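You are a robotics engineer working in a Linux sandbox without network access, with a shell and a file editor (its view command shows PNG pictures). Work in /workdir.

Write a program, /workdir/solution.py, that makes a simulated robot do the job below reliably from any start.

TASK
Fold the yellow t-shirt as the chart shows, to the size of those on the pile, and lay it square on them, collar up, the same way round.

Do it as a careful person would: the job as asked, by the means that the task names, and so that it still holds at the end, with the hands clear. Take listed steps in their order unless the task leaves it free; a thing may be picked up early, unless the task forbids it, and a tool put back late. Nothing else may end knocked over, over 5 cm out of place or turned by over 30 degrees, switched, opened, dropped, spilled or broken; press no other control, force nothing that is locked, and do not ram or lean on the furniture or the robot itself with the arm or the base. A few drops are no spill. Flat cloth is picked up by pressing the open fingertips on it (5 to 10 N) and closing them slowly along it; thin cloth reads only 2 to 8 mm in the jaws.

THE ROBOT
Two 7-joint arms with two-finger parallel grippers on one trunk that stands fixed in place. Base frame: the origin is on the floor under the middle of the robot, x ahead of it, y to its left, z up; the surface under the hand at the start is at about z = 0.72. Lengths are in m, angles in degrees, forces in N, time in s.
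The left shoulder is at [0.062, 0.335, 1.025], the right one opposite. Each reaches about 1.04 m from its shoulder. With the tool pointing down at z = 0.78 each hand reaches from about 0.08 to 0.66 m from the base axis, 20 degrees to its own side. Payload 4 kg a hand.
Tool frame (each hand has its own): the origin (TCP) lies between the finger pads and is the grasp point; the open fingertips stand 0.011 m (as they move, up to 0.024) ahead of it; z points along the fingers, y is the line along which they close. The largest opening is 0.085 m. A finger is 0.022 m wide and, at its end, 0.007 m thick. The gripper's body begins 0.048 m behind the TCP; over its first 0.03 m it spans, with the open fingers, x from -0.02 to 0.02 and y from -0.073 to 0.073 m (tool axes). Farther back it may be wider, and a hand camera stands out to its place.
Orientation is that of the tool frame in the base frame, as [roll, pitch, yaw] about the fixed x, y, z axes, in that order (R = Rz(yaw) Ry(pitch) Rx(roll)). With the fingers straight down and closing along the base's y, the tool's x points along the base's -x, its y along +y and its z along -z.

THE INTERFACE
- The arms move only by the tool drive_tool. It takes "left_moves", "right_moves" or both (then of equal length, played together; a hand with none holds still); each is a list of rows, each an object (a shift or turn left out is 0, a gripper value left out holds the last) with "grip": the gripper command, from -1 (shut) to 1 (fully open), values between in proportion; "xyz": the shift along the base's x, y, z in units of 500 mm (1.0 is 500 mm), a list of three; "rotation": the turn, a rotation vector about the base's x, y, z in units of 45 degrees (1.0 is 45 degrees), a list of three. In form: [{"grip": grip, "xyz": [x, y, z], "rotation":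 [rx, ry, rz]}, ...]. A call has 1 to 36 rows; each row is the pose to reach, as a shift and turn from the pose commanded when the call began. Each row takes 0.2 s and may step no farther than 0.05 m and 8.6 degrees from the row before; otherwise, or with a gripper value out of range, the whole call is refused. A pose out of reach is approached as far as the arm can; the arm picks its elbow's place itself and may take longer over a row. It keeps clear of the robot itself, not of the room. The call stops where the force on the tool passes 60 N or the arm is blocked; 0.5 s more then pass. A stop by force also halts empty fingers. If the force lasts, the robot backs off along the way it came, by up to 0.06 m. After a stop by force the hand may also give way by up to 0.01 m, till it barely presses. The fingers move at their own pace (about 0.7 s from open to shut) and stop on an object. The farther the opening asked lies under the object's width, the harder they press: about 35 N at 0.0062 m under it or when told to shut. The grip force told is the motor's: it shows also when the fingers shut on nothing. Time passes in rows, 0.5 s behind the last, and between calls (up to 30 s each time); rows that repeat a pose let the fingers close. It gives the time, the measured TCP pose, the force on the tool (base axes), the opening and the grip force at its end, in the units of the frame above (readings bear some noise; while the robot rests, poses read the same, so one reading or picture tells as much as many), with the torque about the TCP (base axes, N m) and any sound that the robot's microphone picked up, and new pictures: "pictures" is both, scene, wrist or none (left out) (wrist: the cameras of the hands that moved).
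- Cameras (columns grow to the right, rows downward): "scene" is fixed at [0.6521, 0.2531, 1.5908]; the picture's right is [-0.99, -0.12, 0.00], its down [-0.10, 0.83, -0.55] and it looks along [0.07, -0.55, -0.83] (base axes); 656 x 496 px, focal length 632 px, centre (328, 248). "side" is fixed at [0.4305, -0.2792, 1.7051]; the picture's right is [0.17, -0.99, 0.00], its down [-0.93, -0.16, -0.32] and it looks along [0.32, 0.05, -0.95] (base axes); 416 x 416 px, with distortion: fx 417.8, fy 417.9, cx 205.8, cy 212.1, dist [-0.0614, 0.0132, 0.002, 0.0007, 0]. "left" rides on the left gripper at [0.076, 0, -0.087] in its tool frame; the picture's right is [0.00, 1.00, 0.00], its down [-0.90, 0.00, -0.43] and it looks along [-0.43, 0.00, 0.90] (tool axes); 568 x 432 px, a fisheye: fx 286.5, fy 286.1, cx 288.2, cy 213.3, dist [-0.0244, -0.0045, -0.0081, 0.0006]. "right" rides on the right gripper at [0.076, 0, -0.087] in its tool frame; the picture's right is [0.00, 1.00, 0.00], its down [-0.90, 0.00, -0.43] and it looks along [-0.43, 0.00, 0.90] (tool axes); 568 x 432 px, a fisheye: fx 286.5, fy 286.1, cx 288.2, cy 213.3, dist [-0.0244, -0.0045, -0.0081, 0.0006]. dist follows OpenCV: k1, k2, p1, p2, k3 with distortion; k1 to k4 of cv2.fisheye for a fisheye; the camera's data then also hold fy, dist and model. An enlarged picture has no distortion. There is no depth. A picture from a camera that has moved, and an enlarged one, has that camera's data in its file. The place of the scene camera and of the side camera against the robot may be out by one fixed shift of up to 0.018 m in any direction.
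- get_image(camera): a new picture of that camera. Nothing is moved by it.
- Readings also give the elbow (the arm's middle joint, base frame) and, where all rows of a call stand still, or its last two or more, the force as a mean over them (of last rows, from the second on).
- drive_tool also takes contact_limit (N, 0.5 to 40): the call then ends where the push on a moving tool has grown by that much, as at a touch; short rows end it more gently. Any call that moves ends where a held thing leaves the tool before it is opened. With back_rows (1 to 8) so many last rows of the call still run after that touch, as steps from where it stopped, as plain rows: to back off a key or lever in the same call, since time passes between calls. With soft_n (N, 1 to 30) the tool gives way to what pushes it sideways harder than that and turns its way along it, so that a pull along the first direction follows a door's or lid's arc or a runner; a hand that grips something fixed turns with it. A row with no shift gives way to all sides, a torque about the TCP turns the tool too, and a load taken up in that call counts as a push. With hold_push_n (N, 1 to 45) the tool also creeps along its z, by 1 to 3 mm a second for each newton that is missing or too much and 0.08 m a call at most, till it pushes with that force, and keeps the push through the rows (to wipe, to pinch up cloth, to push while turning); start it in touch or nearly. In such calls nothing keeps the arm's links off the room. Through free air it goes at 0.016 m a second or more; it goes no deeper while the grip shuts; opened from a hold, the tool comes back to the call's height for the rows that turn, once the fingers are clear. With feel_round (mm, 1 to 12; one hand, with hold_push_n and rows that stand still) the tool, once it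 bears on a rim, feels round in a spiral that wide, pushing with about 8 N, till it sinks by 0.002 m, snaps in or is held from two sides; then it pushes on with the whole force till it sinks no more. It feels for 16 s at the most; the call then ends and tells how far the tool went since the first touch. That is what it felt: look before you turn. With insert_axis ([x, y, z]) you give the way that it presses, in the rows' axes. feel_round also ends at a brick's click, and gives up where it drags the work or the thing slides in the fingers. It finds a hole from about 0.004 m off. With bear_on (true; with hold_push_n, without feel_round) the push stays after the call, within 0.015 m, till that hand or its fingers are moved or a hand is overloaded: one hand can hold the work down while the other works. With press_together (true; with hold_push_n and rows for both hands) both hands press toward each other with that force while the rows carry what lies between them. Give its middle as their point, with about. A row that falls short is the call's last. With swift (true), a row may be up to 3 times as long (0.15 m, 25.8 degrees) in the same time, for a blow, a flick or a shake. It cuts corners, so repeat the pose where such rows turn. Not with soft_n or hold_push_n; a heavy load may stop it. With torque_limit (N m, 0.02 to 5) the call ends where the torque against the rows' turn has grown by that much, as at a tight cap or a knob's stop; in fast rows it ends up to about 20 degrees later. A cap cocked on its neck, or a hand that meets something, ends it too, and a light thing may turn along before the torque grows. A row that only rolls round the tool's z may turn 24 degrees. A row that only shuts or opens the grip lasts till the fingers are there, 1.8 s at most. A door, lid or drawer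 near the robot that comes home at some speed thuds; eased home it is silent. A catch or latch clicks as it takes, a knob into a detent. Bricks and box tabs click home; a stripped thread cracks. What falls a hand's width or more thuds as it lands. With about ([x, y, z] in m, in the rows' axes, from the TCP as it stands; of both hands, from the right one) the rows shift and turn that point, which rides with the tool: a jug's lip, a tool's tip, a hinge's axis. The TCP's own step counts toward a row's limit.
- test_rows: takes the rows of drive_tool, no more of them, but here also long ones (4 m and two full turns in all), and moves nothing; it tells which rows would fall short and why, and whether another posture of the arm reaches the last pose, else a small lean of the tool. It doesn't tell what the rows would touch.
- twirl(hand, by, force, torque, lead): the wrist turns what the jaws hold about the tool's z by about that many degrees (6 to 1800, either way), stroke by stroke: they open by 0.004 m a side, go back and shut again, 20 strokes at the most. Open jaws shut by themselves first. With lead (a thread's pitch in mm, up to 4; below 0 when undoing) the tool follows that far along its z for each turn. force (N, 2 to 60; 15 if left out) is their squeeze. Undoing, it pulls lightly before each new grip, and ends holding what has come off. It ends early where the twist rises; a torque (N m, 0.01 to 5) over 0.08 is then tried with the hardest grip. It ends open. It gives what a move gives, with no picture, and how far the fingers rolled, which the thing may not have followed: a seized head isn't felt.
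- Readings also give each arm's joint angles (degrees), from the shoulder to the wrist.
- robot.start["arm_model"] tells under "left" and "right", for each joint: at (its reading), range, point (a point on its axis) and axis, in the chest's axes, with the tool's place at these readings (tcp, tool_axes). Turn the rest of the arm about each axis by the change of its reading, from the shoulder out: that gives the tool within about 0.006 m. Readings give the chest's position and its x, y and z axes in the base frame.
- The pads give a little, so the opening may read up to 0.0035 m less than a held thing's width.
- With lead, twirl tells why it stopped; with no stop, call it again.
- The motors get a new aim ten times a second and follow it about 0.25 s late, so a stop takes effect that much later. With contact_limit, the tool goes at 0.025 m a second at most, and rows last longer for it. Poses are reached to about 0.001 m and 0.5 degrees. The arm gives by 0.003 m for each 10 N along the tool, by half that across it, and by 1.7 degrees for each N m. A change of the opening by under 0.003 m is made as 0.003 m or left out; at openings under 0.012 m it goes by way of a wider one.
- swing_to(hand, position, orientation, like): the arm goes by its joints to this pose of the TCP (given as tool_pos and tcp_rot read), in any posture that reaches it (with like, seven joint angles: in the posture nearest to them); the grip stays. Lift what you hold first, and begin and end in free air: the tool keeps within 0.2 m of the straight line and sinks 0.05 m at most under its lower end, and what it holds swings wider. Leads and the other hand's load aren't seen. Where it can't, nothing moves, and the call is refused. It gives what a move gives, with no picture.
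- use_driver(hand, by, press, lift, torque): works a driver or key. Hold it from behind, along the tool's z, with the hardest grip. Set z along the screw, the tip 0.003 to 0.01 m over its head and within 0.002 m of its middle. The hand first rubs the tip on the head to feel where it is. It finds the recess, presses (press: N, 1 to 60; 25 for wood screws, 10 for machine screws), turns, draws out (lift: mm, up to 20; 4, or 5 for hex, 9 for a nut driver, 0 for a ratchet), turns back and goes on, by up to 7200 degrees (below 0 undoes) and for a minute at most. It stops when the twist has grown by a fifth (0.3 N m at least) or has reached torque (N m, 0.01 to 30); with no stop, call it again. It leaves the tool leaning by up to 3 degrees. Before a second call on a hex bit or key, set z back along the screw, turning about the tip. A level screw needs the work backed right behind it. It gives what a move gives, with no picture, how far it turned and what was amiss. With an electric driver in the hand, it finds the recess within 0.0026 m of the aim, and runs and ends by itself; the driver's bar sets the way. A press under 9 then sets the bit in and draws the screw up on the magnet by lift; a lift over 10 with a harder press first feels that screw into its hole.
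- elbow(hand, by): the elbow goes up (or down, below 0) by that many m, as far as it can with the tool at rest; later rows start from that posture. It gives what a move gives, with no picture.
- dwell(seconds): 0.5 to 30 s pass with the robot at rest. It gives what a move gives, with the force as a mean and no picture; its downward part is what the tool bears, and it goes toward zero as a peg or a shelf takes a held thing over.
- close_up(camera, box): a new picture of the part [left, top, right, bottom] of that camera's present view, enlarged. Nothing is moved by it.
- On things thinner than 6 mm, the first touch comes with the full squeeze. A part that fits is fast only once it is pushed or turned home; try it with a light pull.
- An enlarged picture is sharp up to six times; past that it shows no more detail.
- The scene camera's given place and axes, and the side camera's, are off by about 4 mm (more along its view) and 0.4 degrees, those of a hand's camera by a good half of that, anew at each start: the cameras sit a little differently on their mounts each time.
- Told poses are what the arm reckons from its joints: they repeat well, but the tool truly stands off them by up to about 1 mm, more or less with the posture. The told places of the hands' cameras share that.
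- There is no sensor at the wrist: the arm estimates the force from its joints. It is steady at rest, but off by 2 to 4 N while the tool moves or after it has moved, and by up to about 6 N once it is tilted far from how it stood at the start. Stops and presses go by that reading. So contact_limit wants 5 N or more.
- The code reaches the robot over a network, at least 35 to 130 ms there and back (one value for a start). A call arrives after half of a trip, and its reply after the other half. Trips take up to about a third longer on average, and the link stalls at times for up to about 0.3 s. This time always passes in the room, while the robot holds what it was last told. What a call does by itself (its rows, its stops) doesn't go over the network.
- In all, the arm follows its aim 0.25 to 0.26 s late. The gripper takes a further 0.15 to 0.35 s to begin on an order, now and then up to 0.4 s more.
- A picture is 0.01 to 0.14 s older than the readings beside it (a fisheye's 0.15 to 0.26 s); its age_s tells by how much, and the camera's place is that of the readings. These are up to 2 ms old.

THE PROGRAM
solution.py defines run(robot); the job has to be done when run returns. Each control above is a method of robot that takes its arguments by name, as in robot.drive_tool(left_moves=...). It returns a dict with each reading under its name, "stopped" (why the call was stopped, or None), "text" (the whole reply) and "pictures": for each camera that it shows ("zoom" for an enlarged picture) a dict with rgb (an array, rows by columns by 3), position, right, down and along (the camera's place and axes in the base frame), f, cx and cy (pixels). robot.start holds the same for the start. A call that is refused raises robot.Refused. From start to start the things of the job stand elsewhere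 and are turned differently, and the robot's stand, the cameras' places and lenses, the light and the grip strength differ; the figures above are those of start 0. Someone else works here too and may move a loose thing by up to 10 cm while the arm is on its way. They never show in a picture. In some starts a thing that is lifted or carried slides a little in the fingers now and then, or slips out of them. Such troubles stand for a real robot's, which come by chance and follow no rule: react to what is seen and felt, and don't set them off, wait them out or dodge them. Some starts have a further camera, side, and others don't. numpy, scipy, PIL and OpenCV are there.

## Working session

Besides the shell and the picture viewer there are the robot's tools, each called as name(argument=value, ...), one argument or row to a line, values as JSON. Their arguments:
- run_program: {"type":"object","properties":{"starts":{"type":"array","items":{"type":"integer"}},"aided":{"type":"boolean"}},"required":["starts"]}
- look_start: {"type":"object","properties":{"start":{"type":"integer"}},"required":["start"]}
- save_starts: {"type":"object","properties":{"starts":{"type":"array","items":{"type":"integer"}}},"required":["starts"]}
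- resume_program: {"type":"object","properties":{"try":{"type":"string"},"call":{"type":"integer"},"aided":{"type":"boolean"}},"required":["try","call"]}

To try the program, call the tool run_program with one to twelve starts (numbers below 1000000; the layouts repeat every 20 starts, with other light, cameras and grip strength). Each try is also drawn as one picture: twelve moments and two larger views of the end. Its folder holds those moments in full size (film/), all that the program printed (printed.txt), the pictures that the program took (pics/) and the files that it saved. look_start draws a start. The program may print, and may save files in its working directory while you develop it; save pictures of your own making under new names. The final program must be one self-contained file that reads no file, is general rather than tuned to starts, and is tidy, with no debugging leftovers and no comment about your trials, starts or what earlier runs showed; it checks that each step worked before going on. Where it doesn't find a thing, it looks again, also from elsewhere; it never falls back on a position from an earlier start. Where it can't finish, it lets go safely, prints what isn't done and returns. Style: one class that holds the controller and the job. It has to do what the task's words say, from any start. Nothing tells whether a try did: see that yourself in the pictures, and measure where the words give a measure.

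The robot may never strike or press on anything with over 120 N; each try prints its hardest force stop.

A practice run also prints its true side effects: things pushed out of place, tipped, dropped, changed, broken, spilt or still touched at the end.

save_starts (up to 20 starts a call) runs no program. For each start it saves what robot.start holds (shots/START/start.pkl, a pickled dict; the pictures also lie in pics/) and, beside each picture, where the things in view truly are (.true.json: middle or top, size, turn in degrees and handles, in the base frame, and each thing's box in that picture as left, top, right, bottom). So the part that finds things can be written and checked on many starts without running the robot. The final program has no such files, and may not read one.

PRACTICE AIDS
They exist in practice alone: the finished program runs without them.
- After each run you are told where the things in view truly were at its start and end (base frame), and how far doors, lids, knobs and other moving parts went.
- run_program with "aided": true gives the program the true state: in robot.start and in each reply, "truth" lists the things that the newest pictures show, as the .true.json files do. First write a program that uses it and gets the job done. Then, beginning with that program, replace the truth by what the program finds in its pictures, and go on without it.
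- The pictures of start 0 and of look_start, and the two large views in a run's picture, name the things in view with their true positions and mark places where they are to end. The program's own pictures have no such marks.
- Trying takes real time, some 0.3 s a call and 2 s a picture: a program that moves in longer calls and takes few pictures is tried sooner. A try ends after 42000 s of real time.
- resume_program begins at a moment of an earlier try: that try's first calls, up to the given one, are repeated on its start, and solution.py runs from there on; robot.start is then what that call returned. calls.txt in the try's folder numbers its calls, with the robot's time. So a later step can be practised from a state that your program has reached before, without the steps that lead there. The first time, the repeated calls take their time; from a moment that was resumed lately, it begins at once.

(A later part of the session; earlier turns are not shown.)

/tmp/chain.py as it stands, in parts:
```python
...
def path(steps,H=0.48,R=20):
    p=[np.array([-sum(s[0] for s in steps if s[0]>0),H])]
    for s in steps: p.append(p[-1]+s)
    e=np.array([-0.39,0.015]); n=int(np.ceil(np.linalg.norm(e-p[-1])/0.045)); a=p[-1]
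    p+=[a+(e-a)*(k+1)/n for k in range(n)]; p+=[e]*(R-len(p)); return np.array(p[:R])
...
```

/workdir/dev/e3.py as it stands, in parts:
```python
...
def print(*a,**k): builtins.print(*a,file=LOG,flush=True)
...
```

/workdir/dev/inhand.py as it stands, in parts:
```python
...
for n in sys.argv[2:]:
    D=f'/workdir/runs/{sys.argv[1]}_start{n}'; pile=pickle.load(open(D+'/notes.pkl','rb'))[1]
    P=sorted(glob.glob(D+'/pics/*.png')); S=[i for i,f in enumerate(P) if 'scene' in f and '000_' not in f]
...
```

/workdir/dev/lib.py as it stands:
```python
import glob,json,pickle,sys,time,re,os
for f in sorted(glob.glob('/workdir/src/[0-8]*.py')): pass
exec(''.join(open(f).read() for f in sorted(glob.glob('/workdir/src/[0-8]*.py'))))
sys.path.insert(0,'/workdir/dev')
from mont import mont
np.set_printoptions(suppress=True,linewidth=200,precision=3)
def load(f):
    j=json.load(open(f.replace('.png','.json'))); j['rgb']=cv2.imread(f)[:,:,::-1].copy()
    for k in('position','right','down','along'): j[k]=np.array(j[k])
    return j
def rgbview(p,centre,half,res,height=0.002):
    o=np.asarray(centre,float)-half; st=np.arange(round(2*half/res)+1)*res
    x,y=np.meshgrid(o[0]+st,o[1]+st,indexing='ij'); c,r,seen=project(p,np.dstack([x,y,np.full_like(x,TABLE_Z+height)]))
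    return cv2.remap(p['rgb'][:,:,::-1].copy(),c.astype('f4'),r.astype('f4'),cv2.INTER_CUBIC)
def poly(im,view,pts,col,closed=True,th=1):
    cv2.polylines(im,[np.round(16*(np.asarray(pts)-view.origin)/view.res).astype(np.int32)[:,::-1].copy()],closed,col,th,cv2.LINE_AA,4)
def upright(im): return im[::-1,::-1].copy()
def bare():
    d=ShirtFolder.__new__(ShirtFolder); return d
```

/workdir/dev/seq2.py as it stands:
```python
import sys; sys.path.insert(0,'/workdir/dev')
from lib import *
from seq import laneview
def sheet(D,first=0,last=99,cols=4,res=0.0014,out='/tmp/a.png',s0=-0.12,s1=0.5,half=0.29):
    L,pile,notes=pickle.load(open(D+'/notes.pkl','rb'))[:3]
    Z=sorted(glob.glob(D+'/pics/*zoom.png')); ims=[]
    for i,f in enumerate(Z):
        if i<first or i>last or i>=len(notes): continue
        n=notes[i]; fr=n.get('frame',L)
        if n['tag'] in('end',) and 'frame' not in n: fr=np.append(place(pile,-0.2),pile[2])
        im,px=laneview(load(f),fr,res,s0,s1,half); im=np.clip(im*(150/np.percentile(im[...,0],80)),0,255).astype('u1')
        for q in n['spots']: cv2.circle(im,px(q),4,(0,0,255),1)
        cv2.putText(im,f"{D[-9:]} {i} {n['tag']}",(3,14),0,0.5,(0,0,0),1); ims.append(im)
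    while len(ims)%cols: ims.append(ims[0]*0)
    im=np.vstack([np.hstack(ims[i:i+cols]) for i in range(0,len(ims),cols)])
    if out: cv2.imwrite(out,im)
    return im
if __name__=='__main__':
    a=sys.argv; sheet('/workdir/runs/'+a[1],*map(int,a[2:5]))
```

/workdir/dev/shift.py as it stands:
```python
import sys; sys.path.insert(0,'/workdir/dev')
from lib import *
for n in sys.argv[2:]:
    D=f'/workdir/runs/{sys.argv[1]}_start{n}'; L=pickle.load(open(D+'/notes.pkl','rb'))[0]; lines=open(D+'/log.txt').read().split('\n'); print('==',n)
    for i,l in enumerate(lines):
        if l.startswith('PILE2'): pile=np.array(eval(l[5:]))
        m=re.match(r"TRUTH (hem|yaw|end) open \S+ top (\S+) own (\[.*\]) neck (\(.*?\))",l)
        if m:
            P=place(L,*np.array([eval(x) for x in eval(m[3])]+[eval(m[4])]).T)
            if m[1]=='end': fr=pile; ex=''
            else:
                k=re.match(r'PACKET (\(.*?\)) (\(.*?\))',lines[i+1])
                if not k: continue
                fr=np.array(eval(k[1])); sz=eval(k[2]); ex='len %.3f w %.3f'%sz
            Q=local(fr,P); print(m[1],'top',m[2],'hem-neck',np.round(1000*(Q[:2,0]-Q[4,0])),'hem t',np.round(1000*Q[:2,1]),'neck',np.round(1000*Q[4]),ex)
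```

View /tmp/a.png

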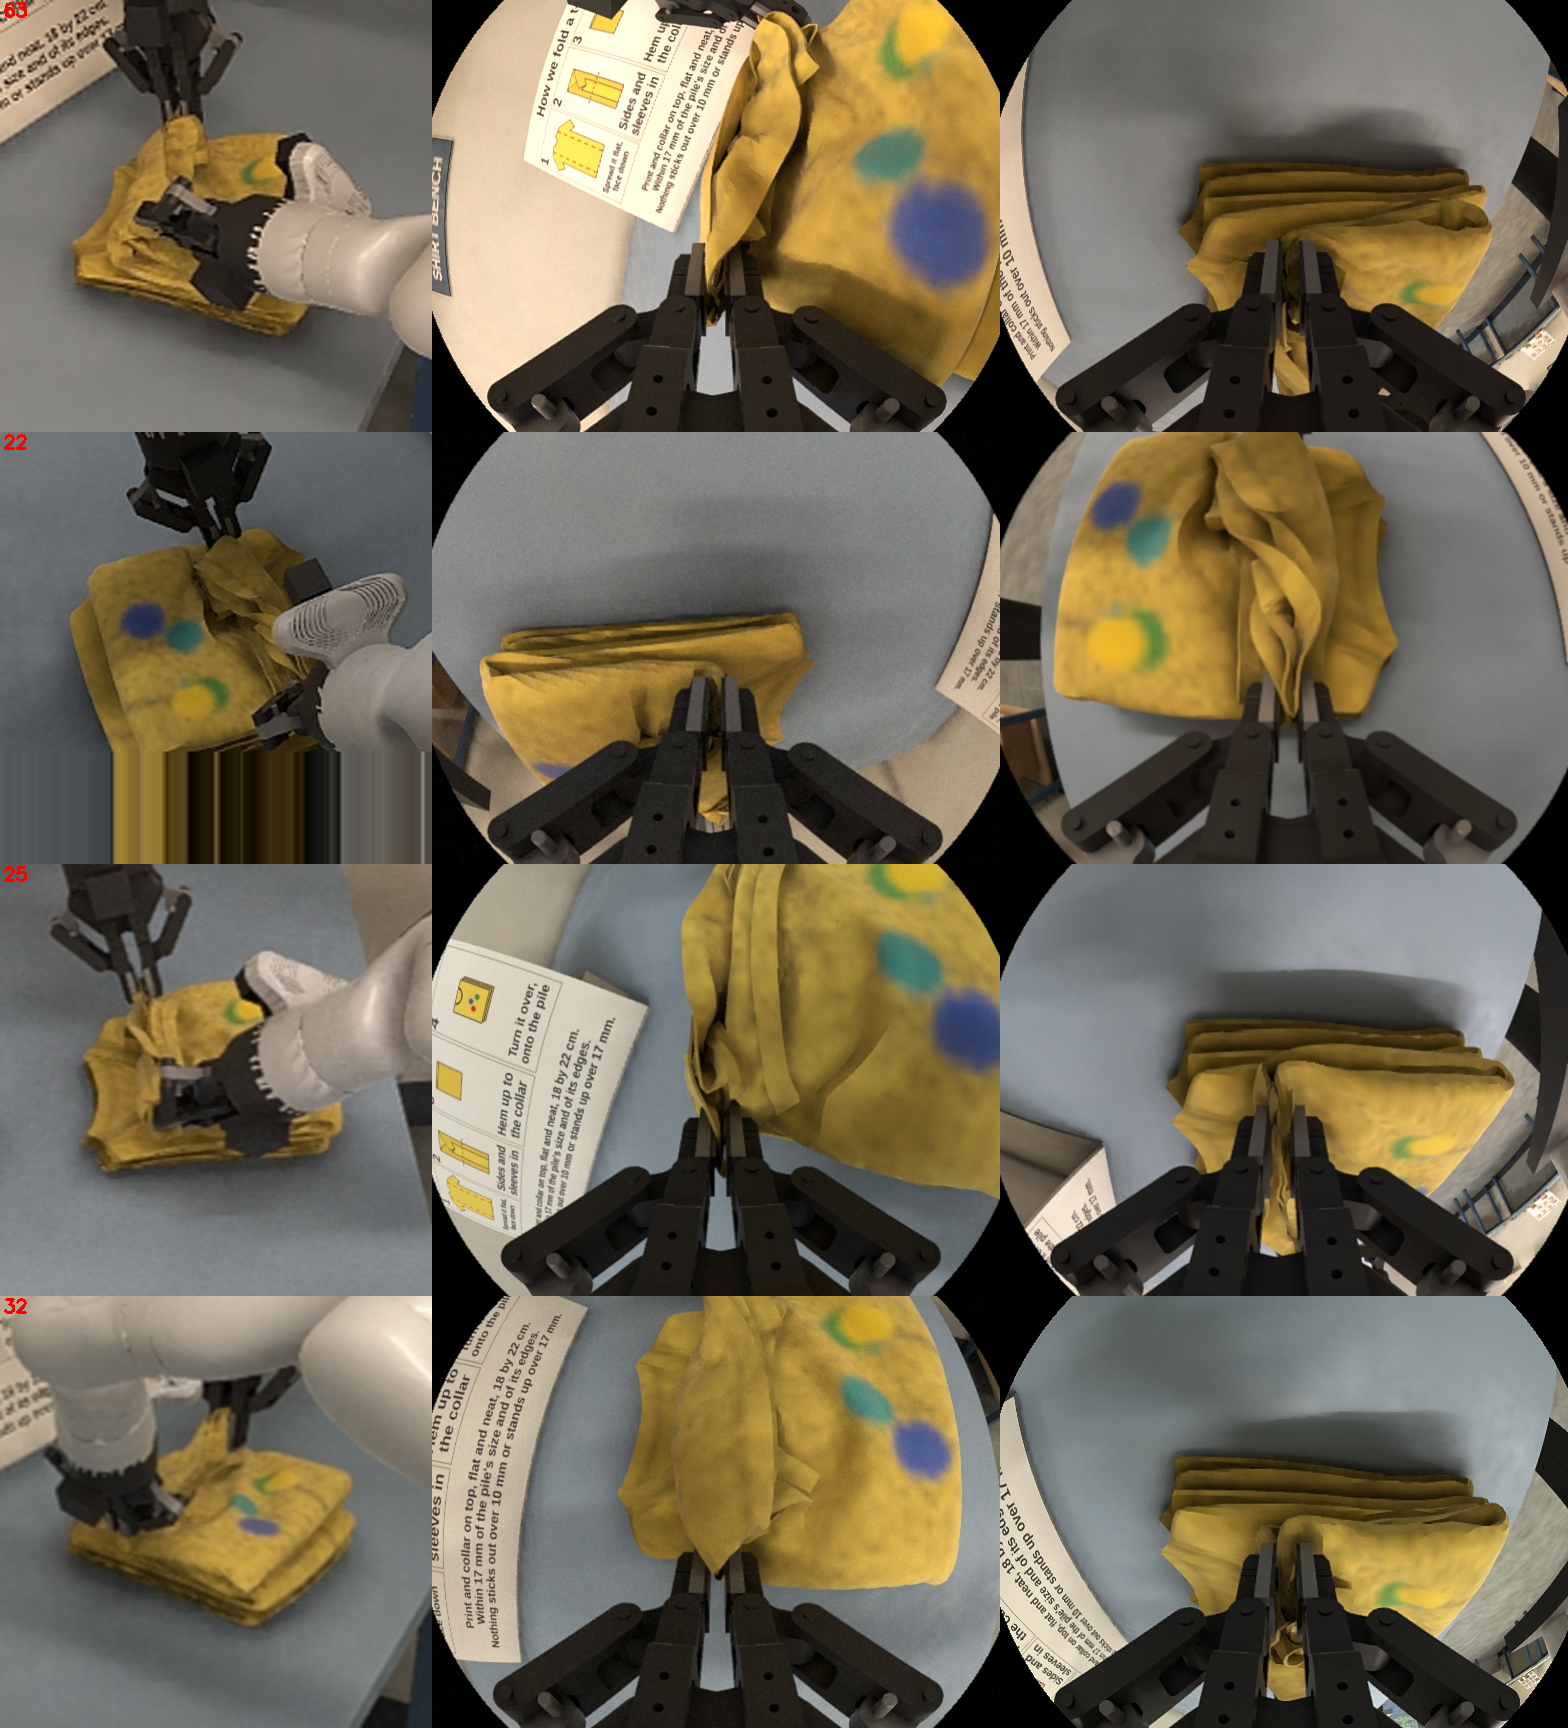

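```bash
cd /workdir; python3 dev/shift.py 016 63 22 24 25 32; cut -c1-150 runs/016_start25/log.txt | grep -v "^TRUTH" | head -120
```

```text
== 63
hem top 0.771 hem-neck [ 3. -4.] hem t [-42.  53.] neck [101.   8.] len 0.206 w 0.185
yaw top 0.765 hem-neck [ 5. -5.] hem t [-47.  45.] neck [105.   1.] len 0.212 w 0.189
end top 0.819 hem-neck [66. 40.] hem t [44. -4.] neck [85. -9.] 
== 22
hem top 0.763 hem-neck [ -1. -25.] hem t [-15.  21.] neck [98. -1.] len 0.208 w 0.179
yaw top 0.761 hem-neck [ -0. -22.] hem t [ 5. 38.] neck [111.  18.] len 0.211 w 0.180
end top 0.808 hem-neck [37. 11.] hem t [ -3. -32.] neck [ 84. -20.] 
== 24
hem top 0.766 hem-neck [  3. -37.] hem t [-67.  59.] neck [102.  -1.] len 0.211 w 0.203
yaw top 0.765 hem-neck [  5. -36.] hem t [-71.  64.] neck [105.   2.] len 0.213 w 0.205
end top 0.826 hem-neck [80. 31.] hem t [ 49. -54.] neck [ 52. -17.] 
== 25
hem top 0.762 hem-neck [-17. -34.] hem t [-96.  36.] neck [110. -15.] len 0.214 w 0.189
yaw top 0.762 hem-neck [-19. -33.] hem t [-88.  46.] neck [106.  -8.] len 0.218 w 0.191
end top 0.821 hem-neck [58. 42.] hem t [ 88. -45.] neck [47.  2.] 
== 32
hem top 0.761 hem-neck [  8. -12.] hem t [-41.  20.] neck [100. -16.] len 0.207 w 0.192
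yaw top 0.76 hem-neck [ 8. -9.] hem t [-33.  28.] neck [99. -7.] len 0.210 w 0.194
yaw top 0.759 hem-neck [17.  3.] hem t [-44.  24.] neck [ 93. -14.] len 0.200 w 0.192
end top 0.802 hem-neck [44. 22.] hem t [ 29. -13.] neck [81. 11.] 
 swing 17s t=7 left True (40,4,-8,96,1,54,-1) 
 swing 19s t=15 right True (-26,4,-9,97,1,54,-0) 
 survey 3r 4s t=17 L(.463,-.109,1.096) F(-2,-0,2) w85.1 J(41,11,-8,101,4,23,-4) R(.630,-.507,1.097) F(1,1,1) w85.1 J(-24,11,-8,100,5,24,-4)
PILE (.450,-.464,-43.054) EDGE (.453,-.216,-44.684) LANE (.620,-.290,20.000) (.045,.082,.027,.025,.027) SHIRT (.695,-.236)
 look_from 12r 10s t=21 R(.555,-.288,1.051) F(0,1,2) w85.1 J(-19,12,-24,95,-1,52,18) L(.599,.342,1.039) F(-1,-0,1) w85.1 J(5,25,10,75,-5,71,4)
HOLD H lay 0 misses 0 match 0.28 area 0.034
GRIPS l f-20 s(28,-10) r f20 s(9,3)
 approach 16r 25s t=26 L(.755,-.145,.754) F(-2,-0,-0) w40.5 J(41,70,9,45,2,37,-21) R(.664,-.352,.752) F(2,1,0) w40.5 J(-12,51,-14,83,10,38,17)
 pinch 9r 136s t=29 L(.756,-.147,.730) F(-2,-1,6) w2.3 J(41,72,9,45,2,35,-21) R(.665,-.352,.724) F(-0,2,7) w6.4 J(-12,54,-13,83,11,35,17)
 hold_up 15r 132s t=32 L(.819,-.105,1.213) F(-1,-0,1) w2.1 J(45,43,23,41,7,39,-40) R(.892,-.304,1.212) F(2,1,2) w6.0 J(-22,46,-40,38,-1,51,46)
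 hold_up 3r 75s t=35 L(.805,-.070,1.212) F(-0,-4,-0) w2.1 J(44,40,22,43,7,44,-37) R(.905,-.339,1.212) F(0,3,4) w6.0 J(-25,48,-41,38,-2,48,50)
HALF 0.114 -> 0.136
 lay_down 29r 207s t=42 L(.578,-.160,.782) F(-2,-1,0) w28.1 J(67,58,26,70,5,37,-60) R(.670,-.417,.782) F(1,-0,3) w28.1 J(-41,53,-34,92,3,24,60)
 look_from 16r 11s t=46 R(.654,-.279,1.142) F(-0,1,-0) w85.1 J(-11,25,-22,62,5,73,12) L(.582,.470,1.041) F(-0,-0,0) w85.1 J(-3,25,19,75,-9,71,7)
HOLD T lay 1 misses 0 match 0.35 area 0.096
GRIPS l f-20 s(15,-5) r f20 s(9,3)
 approach 17r 22s t=51 L(.719,-.073,.752) F(-1,-1,-0) w40.0 J(36,68,9,42,-5,55,-11) R(.699,-.415,.751) F(1,-1,-0) w40.0 J(-17,56,-14,72,10,44,23)
 pinch 9r 69s t=53 L(.721,-.078,.727) F(-1,-1,6) w3.7 J(36,70,8,44,-5,51,-11) R(.698,-.408,.724) F(0,-0,4) w5.3 J(-17,58,-14,73,10,41,23)
 hold_up 15r 124s t=57 L(.801,-.055,1.213) F(-2,-1,-0) w3.2 J(48,41,29,43,7,46,-36) R(.910,-.354,1.213) F(1,1,3) w4.8 J(-28,49,-43,38,-7,46,56)
 hold_up 2r 69s t=59 L(.790,-.027,1.209) F(-0,-5,1) w3.7 J(46,39,28,43,6,52,-33) R(.919,-.380,1.213) F(2,4,2) w5.3 J(-27,48,-39,39,-4,43,55)
HALF 0.167 -> 0.180
 lay_down 32r 253s t=66 L(.893,.002,.821) F(-1,-1,-0) w28.3 J(35,67,22,55,2,15,-36) R(1.015,-.340,.828) F(1,2,3) w28.1 J(-12,75,-24,53,3,-11,58)
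 look_from 15r 35s t=71 R(.655,-.279,1.140) F(1,0,0) w85.1 J(2,23,1,62,-8,74,20) L(.583,.469,1.041) F(-1,-1,-1) w85.1 J(-11,24,6,75,-3,70,2)
HOLD F lay 2 misses 0 match 0.50 area 0.096
GRIPS l f9 s(36,6) r f25 s(20,9)
 approach 18r 20s t=77 L(.754,-.110,.756) F(-1,0,1) w39.6 J(49,73,20,43,14,45,-64) R(.855,-.350,.753) F(0,-0,0) w39.6 J(-7,69,-1,42,-14,51,38)
 pinch 9r 90s t=79 L(.755,-.119,.728) F(-0,-2,3) w3.7 J(49,76,20,40,14,45,-65) R(.852,-.339,.725) F(0,0,3) w3.7 J(-6,70,-2,45,-13,46,39)
 hold_up 14r 128s t=83 L(.866,-.080,1.214) F(-1,-2,1) w3.7 J(46,47,28,41,17,32,-67) R(.943,-.293,1.215) F(2,1,3) w3.7 J(-21,50,-28,42,-40,38,55)
 hold_up 2r 63s t=85 L(.858,-.062,1.214) F(0,-5,1) w3.7 J(45,47,27,39,16,38,-64) R(.950,-.309,1.214) F(0,5,2) w3.9 J(-21,50,-27,42,-39,37,55)
HALF 0.121 -> 0.124
 lay_down 31r 213s t=93 L(.566,-.144,.783) F(-1,-0,0) w27.6 J(60,54,11,75,27,36,-94) R(.670,-.438,.783) F(1,0,1) w27.6 J(-31,49,-13,90,-33,30,71)
 look_from 16r 12s t=97 R(.655,-.280,1.139) F(-1,0,1) w85.1 J(2,23,2,62,-8,74,20) L(.582,.473,1.039) F(-2,-1,-0) w85.1 J(-17,24,-3,76,2,70,-1)
FIT True (-.002,-.007) 2 err 0.0064 hem 0.012
EDGES -1 ['(153,154,156,158,158,157,159,194,185,177,119)', '(134,149,159,162,165,166,207,215,200,181,89)'] (.025,.138,.324,.205) hem 0.012
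GRIPS r f22 s(60,23)
 approach 14r 14s t=101 R(.997,-.371,.758) F(1,1,4) w40.5 J(-26,90,-50,41,-24,12,88) L(.542,.578,1.040) F(-1,-1,1) w85.1 J(-26,24,1,75,0,70,1)
 pinch 10r 71s t=104 R(.993,-.351,.732) F(1,1,7) w2.3 J(-26,93,-55,43,-23,8,92)
 fold_side 8r 72s t=106 R(.929,-.193,.742) F(1,1,3) w2.3 J(-24,94,-67,69,-15,-21,90)
 fold_side 6r 55s t=108 R(.918,-.168,.787) F(1,1,3) w49.9 J(-22,88,-66,73,-21,-25,90)
 look_from 11r 27s t=112 R(.655,-.277,1.140) F(0,-0,1) w85.1 J(16,24,25,63,-20,75,27) L(.582,.472,1.040) F(-1,1,0) w85.1 J(-17,25,-3,75,2,70,-1)
EDGES -1 ['(151,153,155,156,157,156,159,192,183,174,108)', '(106,109,94,84,84,84,84,84,84,84,79)'] (.059,.102) hem 0.012
GRIPS r f22 s(19,7)
 approach 11r 23s t=116 R(.712,-.367,.753) F(1,1,1) w40.0 J(-2,52,12,84,-37,32,58) L(.598,.380,1.040) F(-1,-0,0) w85.1 J(-9,25,-6,75,4,70,-2)
 pinch 10r 64s t=119 R(.708,-.354,.726) F(-1,-0,4) w4.4 J(-2,54,9,86,-38,28,59)
 fold_side 8r 68s t=121 R(.705,-.352,.732) F(-1,0,-0) w3.9 J(1,53,13,86,-38,30,58)
 fold_side 6r 63s t=123 R(.694,-.326,.776) F(1,-0,2) w49.7 J(6,48,15,88,-36,33,53)
 look_from 9r 11s t=126 R(.654,-.278,1.141) F(-0,1,0) w85.1 J(16,24,27,63,-21,76,28) L(.582,.472,1.040) F(-1,1,-1) w85.1 J(-18,25,-4,75,3,70,-2)
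EDGES -1 ['(151,152,154,156,157,155,159,193,183,174,111)', '(95,88,90,88,87,86,85,85,84,84,79)'] () hem 0.008
EDGES 1 ['(149,154,154,156,156,154,154,189,180,172,117)', '(93,90,90,88,88,88,88,88,88,88,83)'] (.035,.156,.364,.177) hem 0.011
GRIPS r f22 s(35,14) l f-2 s(50,-1)
 approach 18r 26s t=132 R(.888,.000,.757) F(1,0,1) w39.6 J(28,73,20,42,-32,30,17) L(.602,-.140,.758) F(-1,-1,0) w39.6 J(79,66,38,85,44,16,-108)
 pinch 10r 57s t=134 R(.896,-.013,.729) F(-0,2,5) w2.1 J(26,76,19,41,-35,28,20) L(.603,-.158,.731) F(-2,-0,6) w2.8 J(79,70,37,81,43,16,-109)
 fold_side 8r 87s t=137 L(.638,-.255,.737) F(1,-2,1) w2.8 J(73,77,30,56,41,32,-102) R(.945,-.138,.742) F(0,2,2) w2.1 J(12,75,9,42,-35,24,37)
 fold_side 6r 78s t=139 R(.956,-.163,.788) F(0,2,1) w50.4 J(10,73,10,38,-34,31,36) L(.649,-.280,.782) F(-0,-2,1) w50.4 J(70,76,25,47,38,40,-93)
 look_from 19r 28s t=144 R(.655,-.278,1.140) F(0,1,0) w85.1 J(14,24,23,63,-19,75,27) L(.582,.468,1.040) F(-1,1,0) w85.1 J(-18,25,-4,75,2,71,-1)
EDGES 1 ['(93,96,98,100,100,100,98,97,96,94,93)', '(93,90,89,87,86,87,87,87,87,88,82)'] () hem 0.008
STRIP (.823,-.211,22.033) (.423,.186) over (3,14,11,2)
GRIPS l f-68 s(14,-22) r f-68 s(-1,15)
 approach 20r 15s t=150 L(.605,-.221,.756) F(-2,0,-0) w53.1 J(33,64,-22,61,20,32,14) R(.664,-.367,.755) F(1,-1,2) w53.1 J(3,61,32,66,-44,70,-33)
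 pinch 11r 68s t=153 L(.625,-.214,.726) F(-2,-1,2) w3.2 J(31,68,-23,58,20,32,18) R(.685,-.358,.725) F(-0,-1,6) w4.4 J(2,65,31,60,-45,70,-35)
 fold_hem 16r 107s t=157 L(.625,-.211,.883) F(-1,-0,0) w3.2 J(31,54,-24,60,19,40,16) R(.685,-.354,.895) F(1,0,1) w3.9 J(5,46,33,68,-42,72,-35)
COLLAR (-.001,-.017)
 fold_hem 7r 61s t=159 L(.789,-.158,.748) F(-2,-1,0) w3.2 J(22,76,-27,40,19,33,34) R(.843,-.303,.743) F(0,0,0) w3.9 J(4,71,28,44,-52,58,-41)
 fold_hem 6r 56s t=162 L(.815,-.148,.799) F(-1,-0,-1) w49.9 J(22,74,-27,36,19,36,35) R(.870,-.294,.798) F(2,-0,2) w49.7 J(4,70,29,38,-50,61,-46)
 look_from 17r 12s t=167 R(.654,-.278,1.139) F(1,1,1) w85.1 J(16,24,26,63,-20,75,28) L(.582,.468,1.039) F(-2,-1,-0) w84.9 J(-20,25,-7,75,3,71,-2)
PACKET (.764,-.250,18.533) (.214,.189) over (3,7,10,4)
 approach 11r 9s t=171 R(.763,-.250,.777) F(-0,0,2) w85.1 J(16,70,33,37,-30,76,-35) L(.540,.576,1.040) F(-1,-1,-1) w84.9 J(-29,24,-3,75,1,70,-0)
 slide 2r 79s t=174 R(.764,-.250,.732) F(0,0,4) w85.1 J(17,73,34,39,-32,71,-34)
 slide 25r 312s t=180 R(.686,-.233,.729) F(-1,1,7) w86.0 J(4,62,-10,63,11,55,125)
 slide 2r 33s t=181 R(.684,-.234,.774) F(0,0,-1) w85.1 J(4,58,-11,62,11,60,125)
 look_from 16r 16s t=185 R(.543,-.287,1.046) F(0,1,1) w85.1 J(9,9,12,99,-13,51,28) L(.600,.333,1.040) F(0,0,-1) w84.9 J(-8,25,-11,75,6,70,-4)
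PACKET (.681,-.220,193.000) (.218,.191) over (2,13,12,3)
 look_from 7r 8s t=188 R(.368,-.435,1.054) F(0,0,1) w85.1 J(-0,-17,14,122,8,49,-8) L(.550,.102,1.040) F(-1,0,-1) w84.9 J(13,26,-19,75,10,71,-7)
PILE2 (.449,-.464,-42.883)
TRANSFER l (.053,.081) h0.016 f-90 s(37,-27) r (.053,-.079) h0.016 f-90 s(-10,15)
GRIPS l f-77 s(11,-24) r f-77 s(2,15)
 approach 12r 29s t=193 L(.573,-.162,.758) F(-3,-0,1) w84.9 J(24,60,-28,76,25,25,22) R(.608,-.318,.753) F(1,-0,1) w85.1 J(-1,51,11,87,-33,48,-45)
 pinch 12r 102s t=196 L(.610,-.154,.726) F(-1,1,2) w5.5 J(22,64,-29,71,25,27,27) R(.648,-.310,.728) F(-3,-0,8) w8.0 J(-0,56,12,78,-32,51,-49)
 turn_over 28r 280s t=203 L(.411,-.318,.966) F(-2,0,-1) w5.3 J(37,60,-51,39,20,73,70) R(.303,-.435,.962) F(2,-1,-0) w7.6 J(-6,-1,34,121,-14,64,-86)
 turn_over 13r 170s t=206 L(.542,-.440,.785) F(-2,1,1) w4.4 J(39,80,-46,39,31,29,77) R(.434,-.557,.780) F(-0,-1,2) w7.6 J(-25,44,28,98,-39,60,-60)
 turn_over 6r 138s t=209 L(.569,-.465,.858) F(-3,-1,1) w66.0 J(41,77,-45,36,32,25,76) R(.461,-.582,.836) F(0,0,0) w66.5 J(-25,43,30,89,-36,70,-65)
 look_from 16r 19s t=214 R(.396,-.351,.998) F(1,0,1) w85.1 J(5,-9,-2,128,17,39,-36) L(.563,.133,1.040) F(-1,-1,-1) w85.1 J(12,26,-15,74,7,71,-5)
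 look_from 5r 9s t=217 R(.337,-.521,.998) F(-0,2,1) w85.1 J(7,-15,42,129,4,37,14) L(.549,.102,1.039) F(-2,-1,-1) w85.1 J(15,26,-16,74,8,71,-6)
 swing 12s t=220 right True (-50,-9,-4,128,-18,39,38) 
 look_from 4r 6s t=222 R(.367,-.435,1.059) F(-1,-1,2) w85.1 J(-49,-17,-20,120,-13,51,16) L(.549,.102,1.040) F(-2,-1,-1) w85.1 J(15,26,-16,74,8,71,-6)
OVER (-6,5,4,4) True H (62,72,78,86,108)
STACK end centre (-.002,-.007) corners ['(-.089,.092)', '(-.105,-.088)', '(.090,-.098)', '(.104,.101)'] neck (.047,.002) {'top_z': 0.821, 'lies_open':
SQUARE True
 approach 8r 9s t=225 R(.437,-.556,.861) F(-2,0,-0) w49.9 J(-44,24,-18,114,15,34,-14) L(.549,.102,1.040) F(-1,1,-1) w85.1 J(15,26,-16,74,8,71,-6)
 lay_across 4r 140s t=229 R(.437,-.555,.773) F(-1,-1,4) w49.9 J(-38,34,-10,119,20,18,-19)
 lay_across 7r 186s t=233 R(.437,-.555,.773) F(0,0,1) w4.4 J(-38,34,-10,119,20,18,-19)
 lay_across 36r 252s t=241 R(.806,-.336,.829) F(0,1,1) w4.4 J(-10,61,-26,48,27,60,-12) L(.599,.364,1.040) F(-2,-0,2) w85.1 J(-7,25,-5,75,2,71,-2)
 lay_across 8r 59s t=244 R(.834,-.413,.806) F(1,0,-1) w49.9 J(-13,69,-26,35,25,65,-6) L(.599,.364,1.040) F(-1,-0,2) w85.1 J(-7,25,-5,75,2,71,-2)
 swing 11s t=246 left True (37,4,-11,96,2,54,-1) 
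 swing 10s t=250 right True (-29,3,-13,96,1,56,-1) 
TIMEUP
```

```bash
cd /workdir; cat > dev/stage.py <<'E'
import sys; sys.path.insert(0,'/workdir/dev')
from seq2 import *
# stage.py run n1 n2 ...: last F, sides, hem for each start as rows
rows=[]
for n in sys.argv[2:]:
    D=f'/workdir/runs/{sys.argv[1]}_start{n}'; notes=pickle.load(open(D+'/notes.pkl','rb'))[2]; tags=[x['tag'] for x in notes]
    if 'side' not in tags: continue
    i=tags.index('side'); j=tags.index('hem') if 'hem' in tags else len(tags)-1
    idx=[i-1,i,j-1,j]
    rows.append(np.hstack([sheet(D,k,k,1,0.00125,None,-0.1,0.48,0.26 if k==i-1 else 0.22) for k in idx]))
cv2.imwrite('/tmp/a.png',np.vstack(rows))
E
python3 dev/stage.py 016 22 25 32 63
```

```text
(no output)
```

View /tmp/a.png

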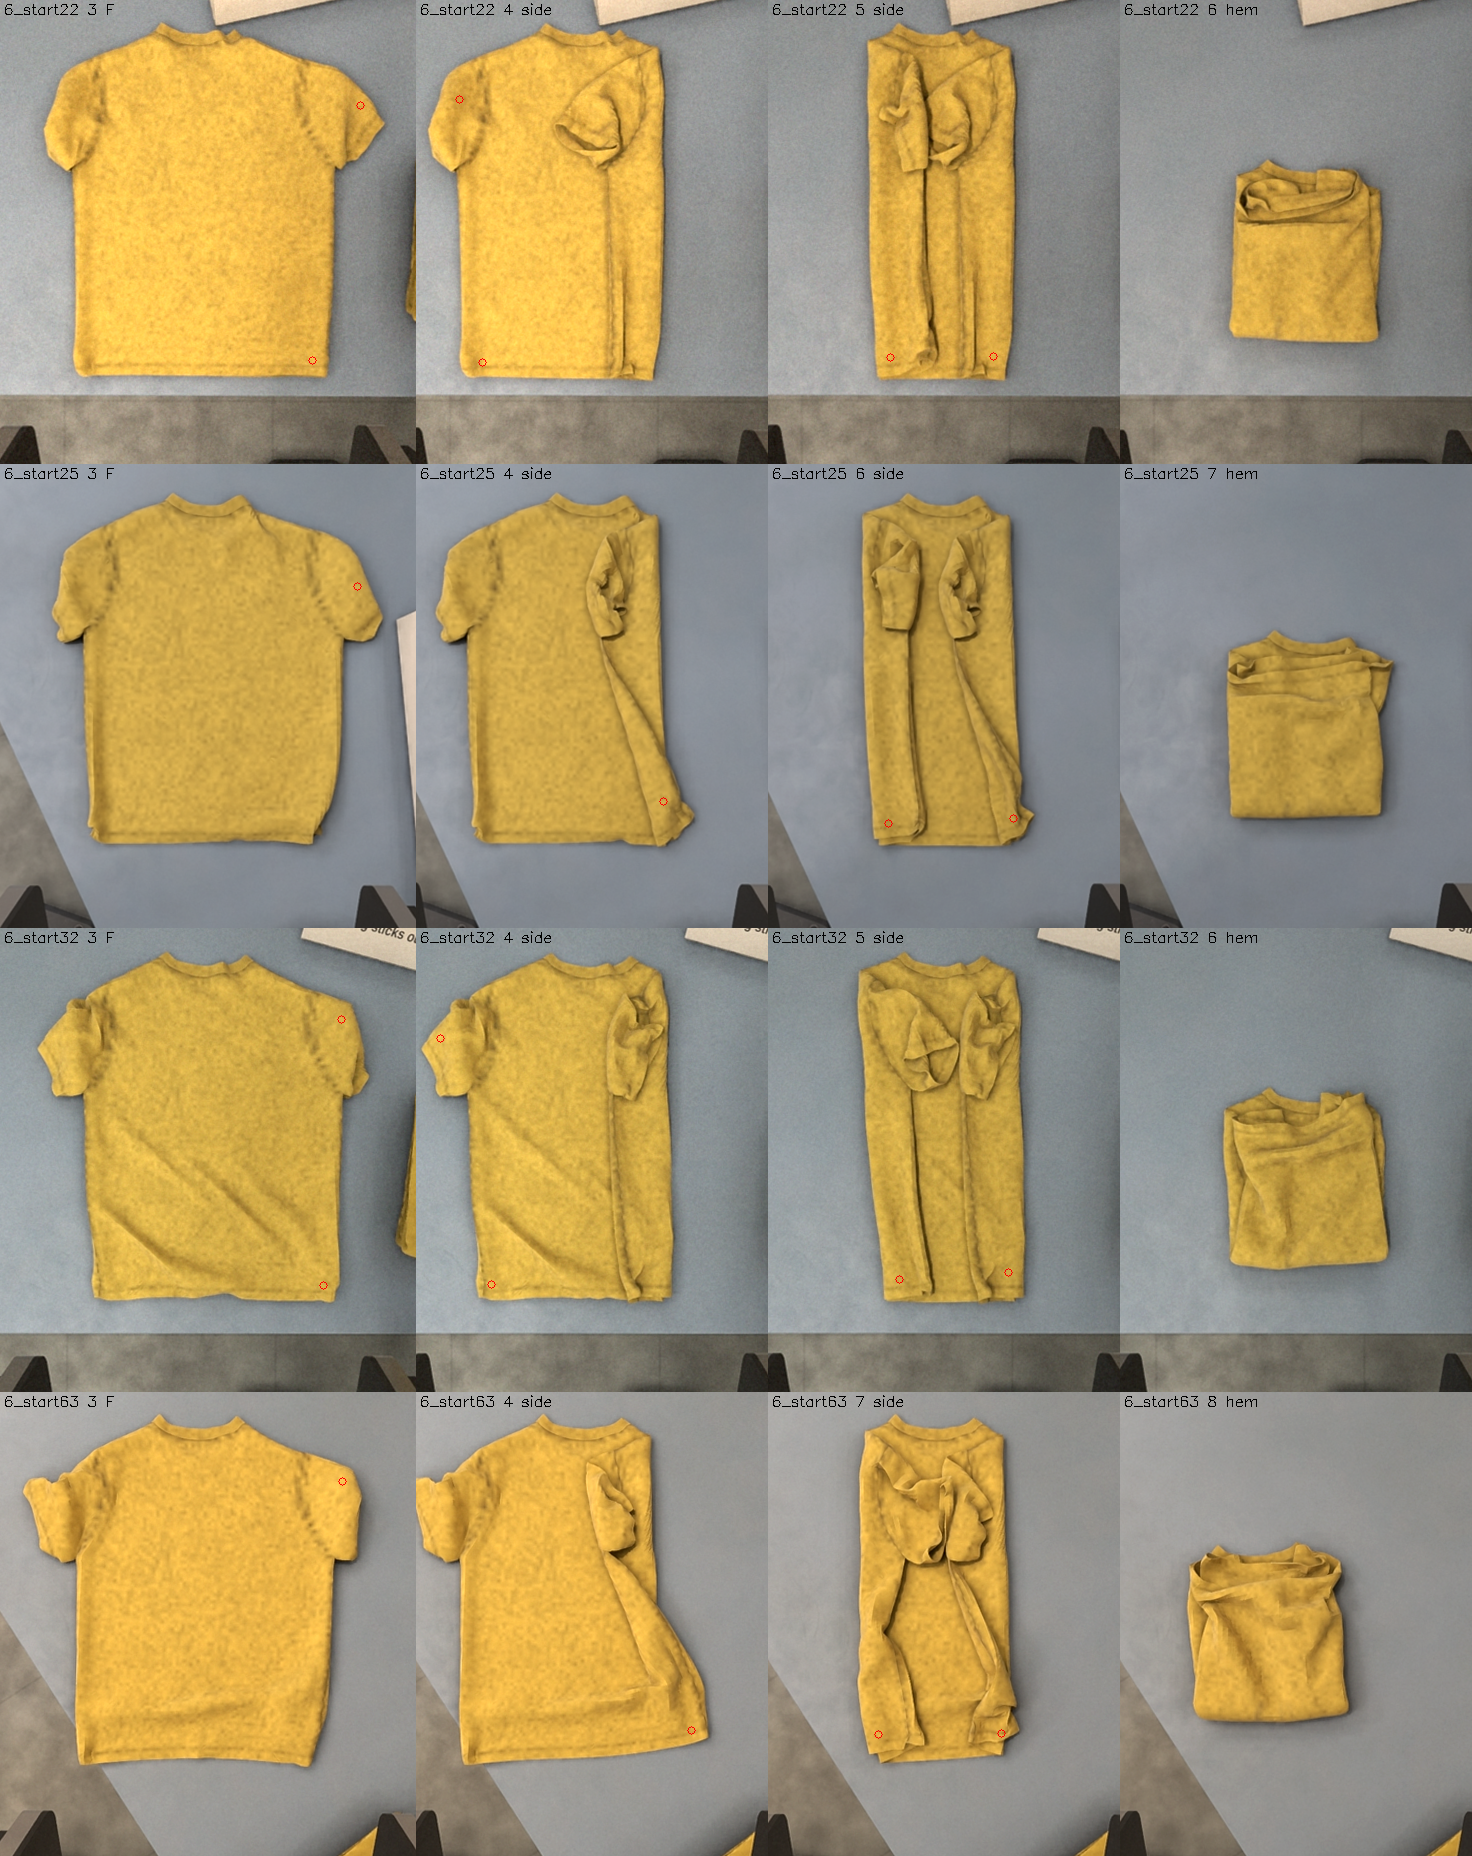

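```bash
cd /workdir; grep -E "^(HOLD|FIT|SETB|HALF)" runs/016_start38/log.txt; python3 dev/seq2.py 016_start38 1 8 4
```

```text
HOLD H lay 0 misses 0 match 0.27 area 0.034
HALF 0.114 -> 0.128
HOLD T lay 1 misses 0 match 0.28 area 0.096
HALF 0.172 -> 0.209
HOLD F lay 2 misses 0 match 0.61 area 0.101
HALF 0.133 -> 0.140
FIT False (-.006,-.011) 4 err 0.0079 hem 0.028
HOLD T lay 3 misses 0 match 0.82 area 0.131
HALF 0.168 -> 0.173
FIT False (.010,-.035) 5 err 0.0103 hem 0.050
HOLD F lay 4 misses 0 match 0.83 area 0.133
HALF 0.144 -> 0.152
FIT False (-.005,.012) -0 err 0.0069 hem 0.019
HOLD T lay 5 misses 0 match 0.93 area 0.135
HALF 0.174 -> 0.185
FIT False (.029,-.013) 5 err 0.0083 hem 0.043
HOLD F lay 6 misses 0 match 0.71 area 0.134
HALF 0.145 -> 0.166
HOLD T lay 7 misses 0 match 0.57 area 0.123
HALF 0.177 -> 0.183
FIT False (.030,-.004) 0 err 0.0060 hem 0.038
HOLD F lay 8 misses 0 match 0.81 area 0.132
HALF 0.139 -> 0.154
FIT True (-.001,-.028) 6 err 0.0072 hem 0.018
```

View /tmp/a.png

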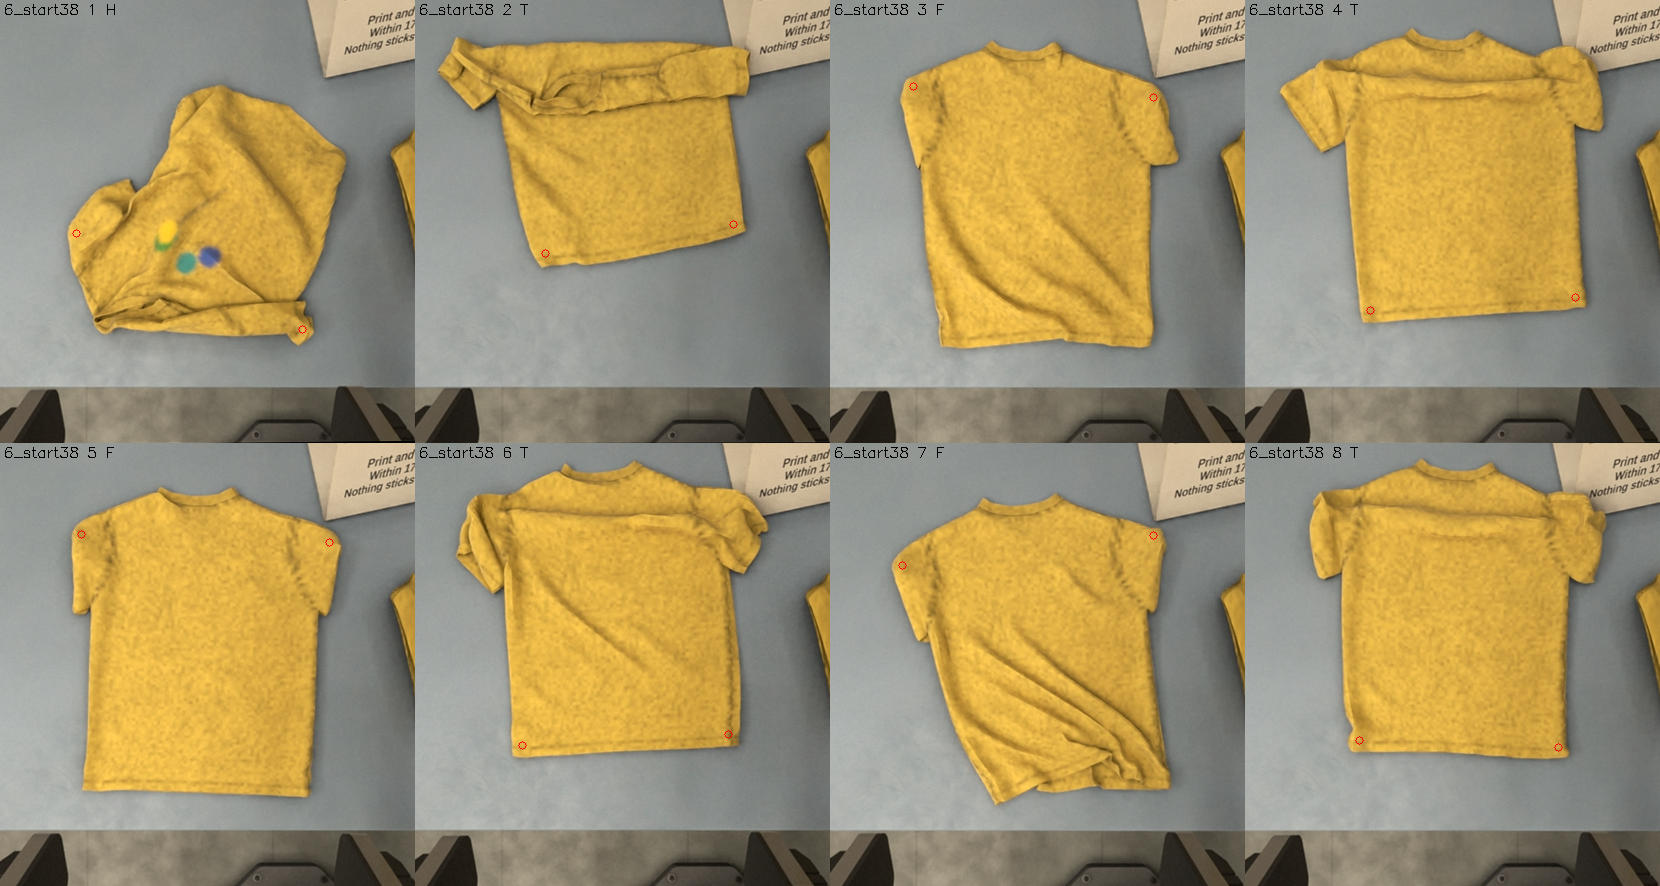

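```bash
cd /workdir; cat dev/kin.py dev/stub.py; python3 -c "
import pickle
s=pickle.load(open('shots/0/start.pkl','rb'))
for j in s['arm_model']['left']['joints'] if 'joints' in s['arm_model']['left'] else s['arm_model']['left']: print(j)
"
```

```text
import pickle,numpy as np,math
from scipy.spatial.transform import Rotation as Rot
M=pickle.load(open('/workdir/shots/7/start.pkl','rb'))['arm_model']; CH=np.array([0,0,1.0248])
def rod(a,t):
    K=np.array([[0,-a[2],a[1]],[a[2],0,-a[0]],[-a[1],a[0],0]]); return np.eye(3)+math.sin(t)*K+(1-math.cos(t))*K@K
class Arm:
    def __init__(s,h):
        m=M[h]; s.at=np.array(m['at']); s.P=np.array(m['point'])+CH; s.A=np.array(m['axis']); s.A/=np.linalg.norm(s.A,axis=1)[:,None]
        s.tcp=np.array(m['tcp'])+CH; s.R=Rot.from_matrix(np.array(m['tool_axes']).T).as_matrix(); s.rng=np.array(m['range'])
    def fk(s,q):
        R=np.eye(3); t=np.zeros(3); P=[];A=[]
        for i in range(7):
            p=R@s.P[i]+t; a=R@s.A[i]; P.append(p); A.append(a); Q=rod(a,math.radians(q[i]-s.at[i])); R=Q@R; t=Q@(t-p)+p
        return R@s.tcp+t,R@s.R,np.array(P),np.array(A)
    def step(s,q,p,R,W=np.ones(7),it=6):
        q=np.array(q,float)
        for _ in range(it):
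            x,X,P,A=s.fk(q); e=np.r_[p-x,Rot.from_matrix(R@X.T).as_rotvec()*0.3]
            if np.linalg.norm(e)<2e-4: break
            J=np.vstack([np.cross(A,x-P).T,A.T*0.3])*W
            q=np.clip(q+np.degrees(W*(J.T@np.linalg.solve(J@J.T+1e-4*np.eye(6),e))),s.rng[:,0],s.rng[:,1])
        return q
    def line(s,q,p,R,n=12,**k):
        x,X,_,_=s.fk(q); rv=Rot.from_matrix(R@X.T).as_rotvec()
        for i in range(1,n+1): q=s.step(q,x+(p-x)*i/n,Rot.from_rotvec(rv*i/n).as_matrix()@X,**k)
        return q
import sys,os,pickle,numpy as np,math,json,glob,cv2
sys.path.insert(0,'/workdir/dev')
from kin import *
def loadpic(f):
    j=json.load(open(f.replace('.png','.json'))); j['rgb']=cv2.imread(f)[:,:,::-1].copy()
    for k in('position','right','down','along'): j[k]=np.array(j[k])
    return j
class Stub:
    """kinematics by min-norm IK; pictures replayed from a list"""
    class Refused(Exception): pass
    def __init__(s,n,pics):
        s.start=pickle.load(open(f'/workdir/shots/{n%20}/start.pkl','rb')); s.o=dict(s.start); s.pics=list(pics); s.arm={h:Arm(h) for h in('left','right')}
        s.q={h:np.array(s.o[h+'_joint angles']) for h in s.arm}; s.cmd={h:(np.array(s.o[h+'_tool_pos']),Rot.from_euler('xyz',s.o[h+'_tcp_rot'],degrees=True)) for h in s.arm}
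        s.emin=9; s.gap=9; s.notes=[]; s.lim=0; s.shut={h:0 for h in s.arm}
    def read(s,h):
        p,R=s.cmd[h]; s.o[h+'_tool_pos']=p.round(4).tolist(); s.o[h+'_tcp_rot']=R.as_euler('xyz',degrees=True).round(2).tolist()
        s.o[h+'_joint angles']=s.q[h].round(1).tolist(); s.o[h+'_elbow']=s.arm[h].fk(s.q[h])[2][3].tolist()
    def watch(s):
        C={}
        for h in s.arm:
            x,X,P,_=s.arm[h].fk(s.q[h]); t=np.linspace(0,1,8)[:,None]; z=X[:,2]
            pts=[P[1]+(P[3]-P[1])*t,P[3]+(P[5]-P[3])*t,P[5]+(x-z*0.06-P[5])*t,x+z*0.02-z*0.08*t,[x+X@[0.076,0,-0.087]]]
            C[h]=(np.vstack(pts),np.r_[[0.055]*24,np.linspace(0.012,0.045,8),0.025])
            if h=='right': s.emin=min(s.emin,P[3][1],P[5][1])
        g=(np.linalg.norm(C['left'][0][:,None]-C['right'][0],axis=2)-C['left'][1][:,None]-C['right'][1]).min()
        if g<s.gap: s.gap=g; s.gap_at=s.o['clock']
    def drive_tool(s,**a):
        hs=[h for h in s.arm if h+'_moves' in a]; n=len(a[hs[0]+'_moves']); base=dict(s.cmd); assert 1<=n<=36
        for i in range(n):
            for h in hs:
                r=a[h+'_moves'][i]; q=base[h][0]+np.array(r['xyz'])*0.5; Q=Rot.from_rotvec(np.array(r['rotation'])*math.pi/4)*base[h][1]; lp,lr=s.cmd[h]
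                k=3 if a.get('swift') else 1
                assert np.linalg.norm(q-lp)<=0.05*k and np.degrees((lr.inv()*Q).magnitude())<=8.6*k,(np.linalg.norm(q-lp),np.degrees((lr.inv()*Q).magnitude())); assert -1<=r['grip']<=1
                s.q[h]=s.arm[h].line(s.q[h],q,Q.as_matrix(),n=1,it=12); s.cmd[h]=(q,Q); x=s.arm[h].fk(s.q[h])[0]
                if np.linalg.norm(x-q)>0.004: s.notes.append('short %s t=%.0f %s'%(h,s.o['clock'],s.q[h].round()))
                s.o[h+'_grip_width']=max(0.006,(r['grip']+1)*0.0425)
            s.o['clock']+=0.2; s.watch()
        for h in hs: s.read(h)
        s.o['clock']+=0.6; s.o['stopped']=None; return dict(s.o)
    def swing_to(s,hand,position,orientation,like):
        R=Rot.from_euler('xyz',orientation,degrees=True); s.q[hand]=s.arm[hand].line(np.array(like,float),np.array(position),R.as_matrix()); s.cmd[hand]=(np.array(position),R); s.read(hand); s.o['clock']+=3; return dict(s.o)
    def get_image(s,camera):
        f=s.pics.pop(0) if len(s.pics)>1 else s.pics[0]; return dict(pictures={camera:loadpic(f)},truth=[])
    def close_up(s,**k): return dict(pictures={'zoom':loadpic(s.pics[0])},truth=[])
def play(n,pics,fn='run'):
    os.makedirs(f'/tmp/x_start{n}',exist_ok=True); os.chdir(f'/tmp/x_start{n}'); g={}
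    exec(compile(open('/workdir/solution.py').read(),'solution.py','exec'),g); r=Stub(n,pics); g[fn](r)
    print(n,'t %.0f emin %.2f gap %.3f at %.0f'%(r.o['clock'],r.emin,r.gap,r.gap_at),r.notes[:2],len(r.notes)); return r
at
range
point
axis
slides
tcp
tool_axes
```

```bash
cd /workdir; python3 -c "
import cv2,numpy as np
a=[cv2.imread(f'shots/{n}/pics/'+[f for f in __import__('os').listdir(f'shots/{n}/pics') if f.endswith('scene.png')][0]) for n in (0,1,2,9)]
cv2.imwrite('/tmp/a.png',np.vstack([np.hstack(a[:2]),np.hstack(a[2:])]))"
```

```text
(no output)
```

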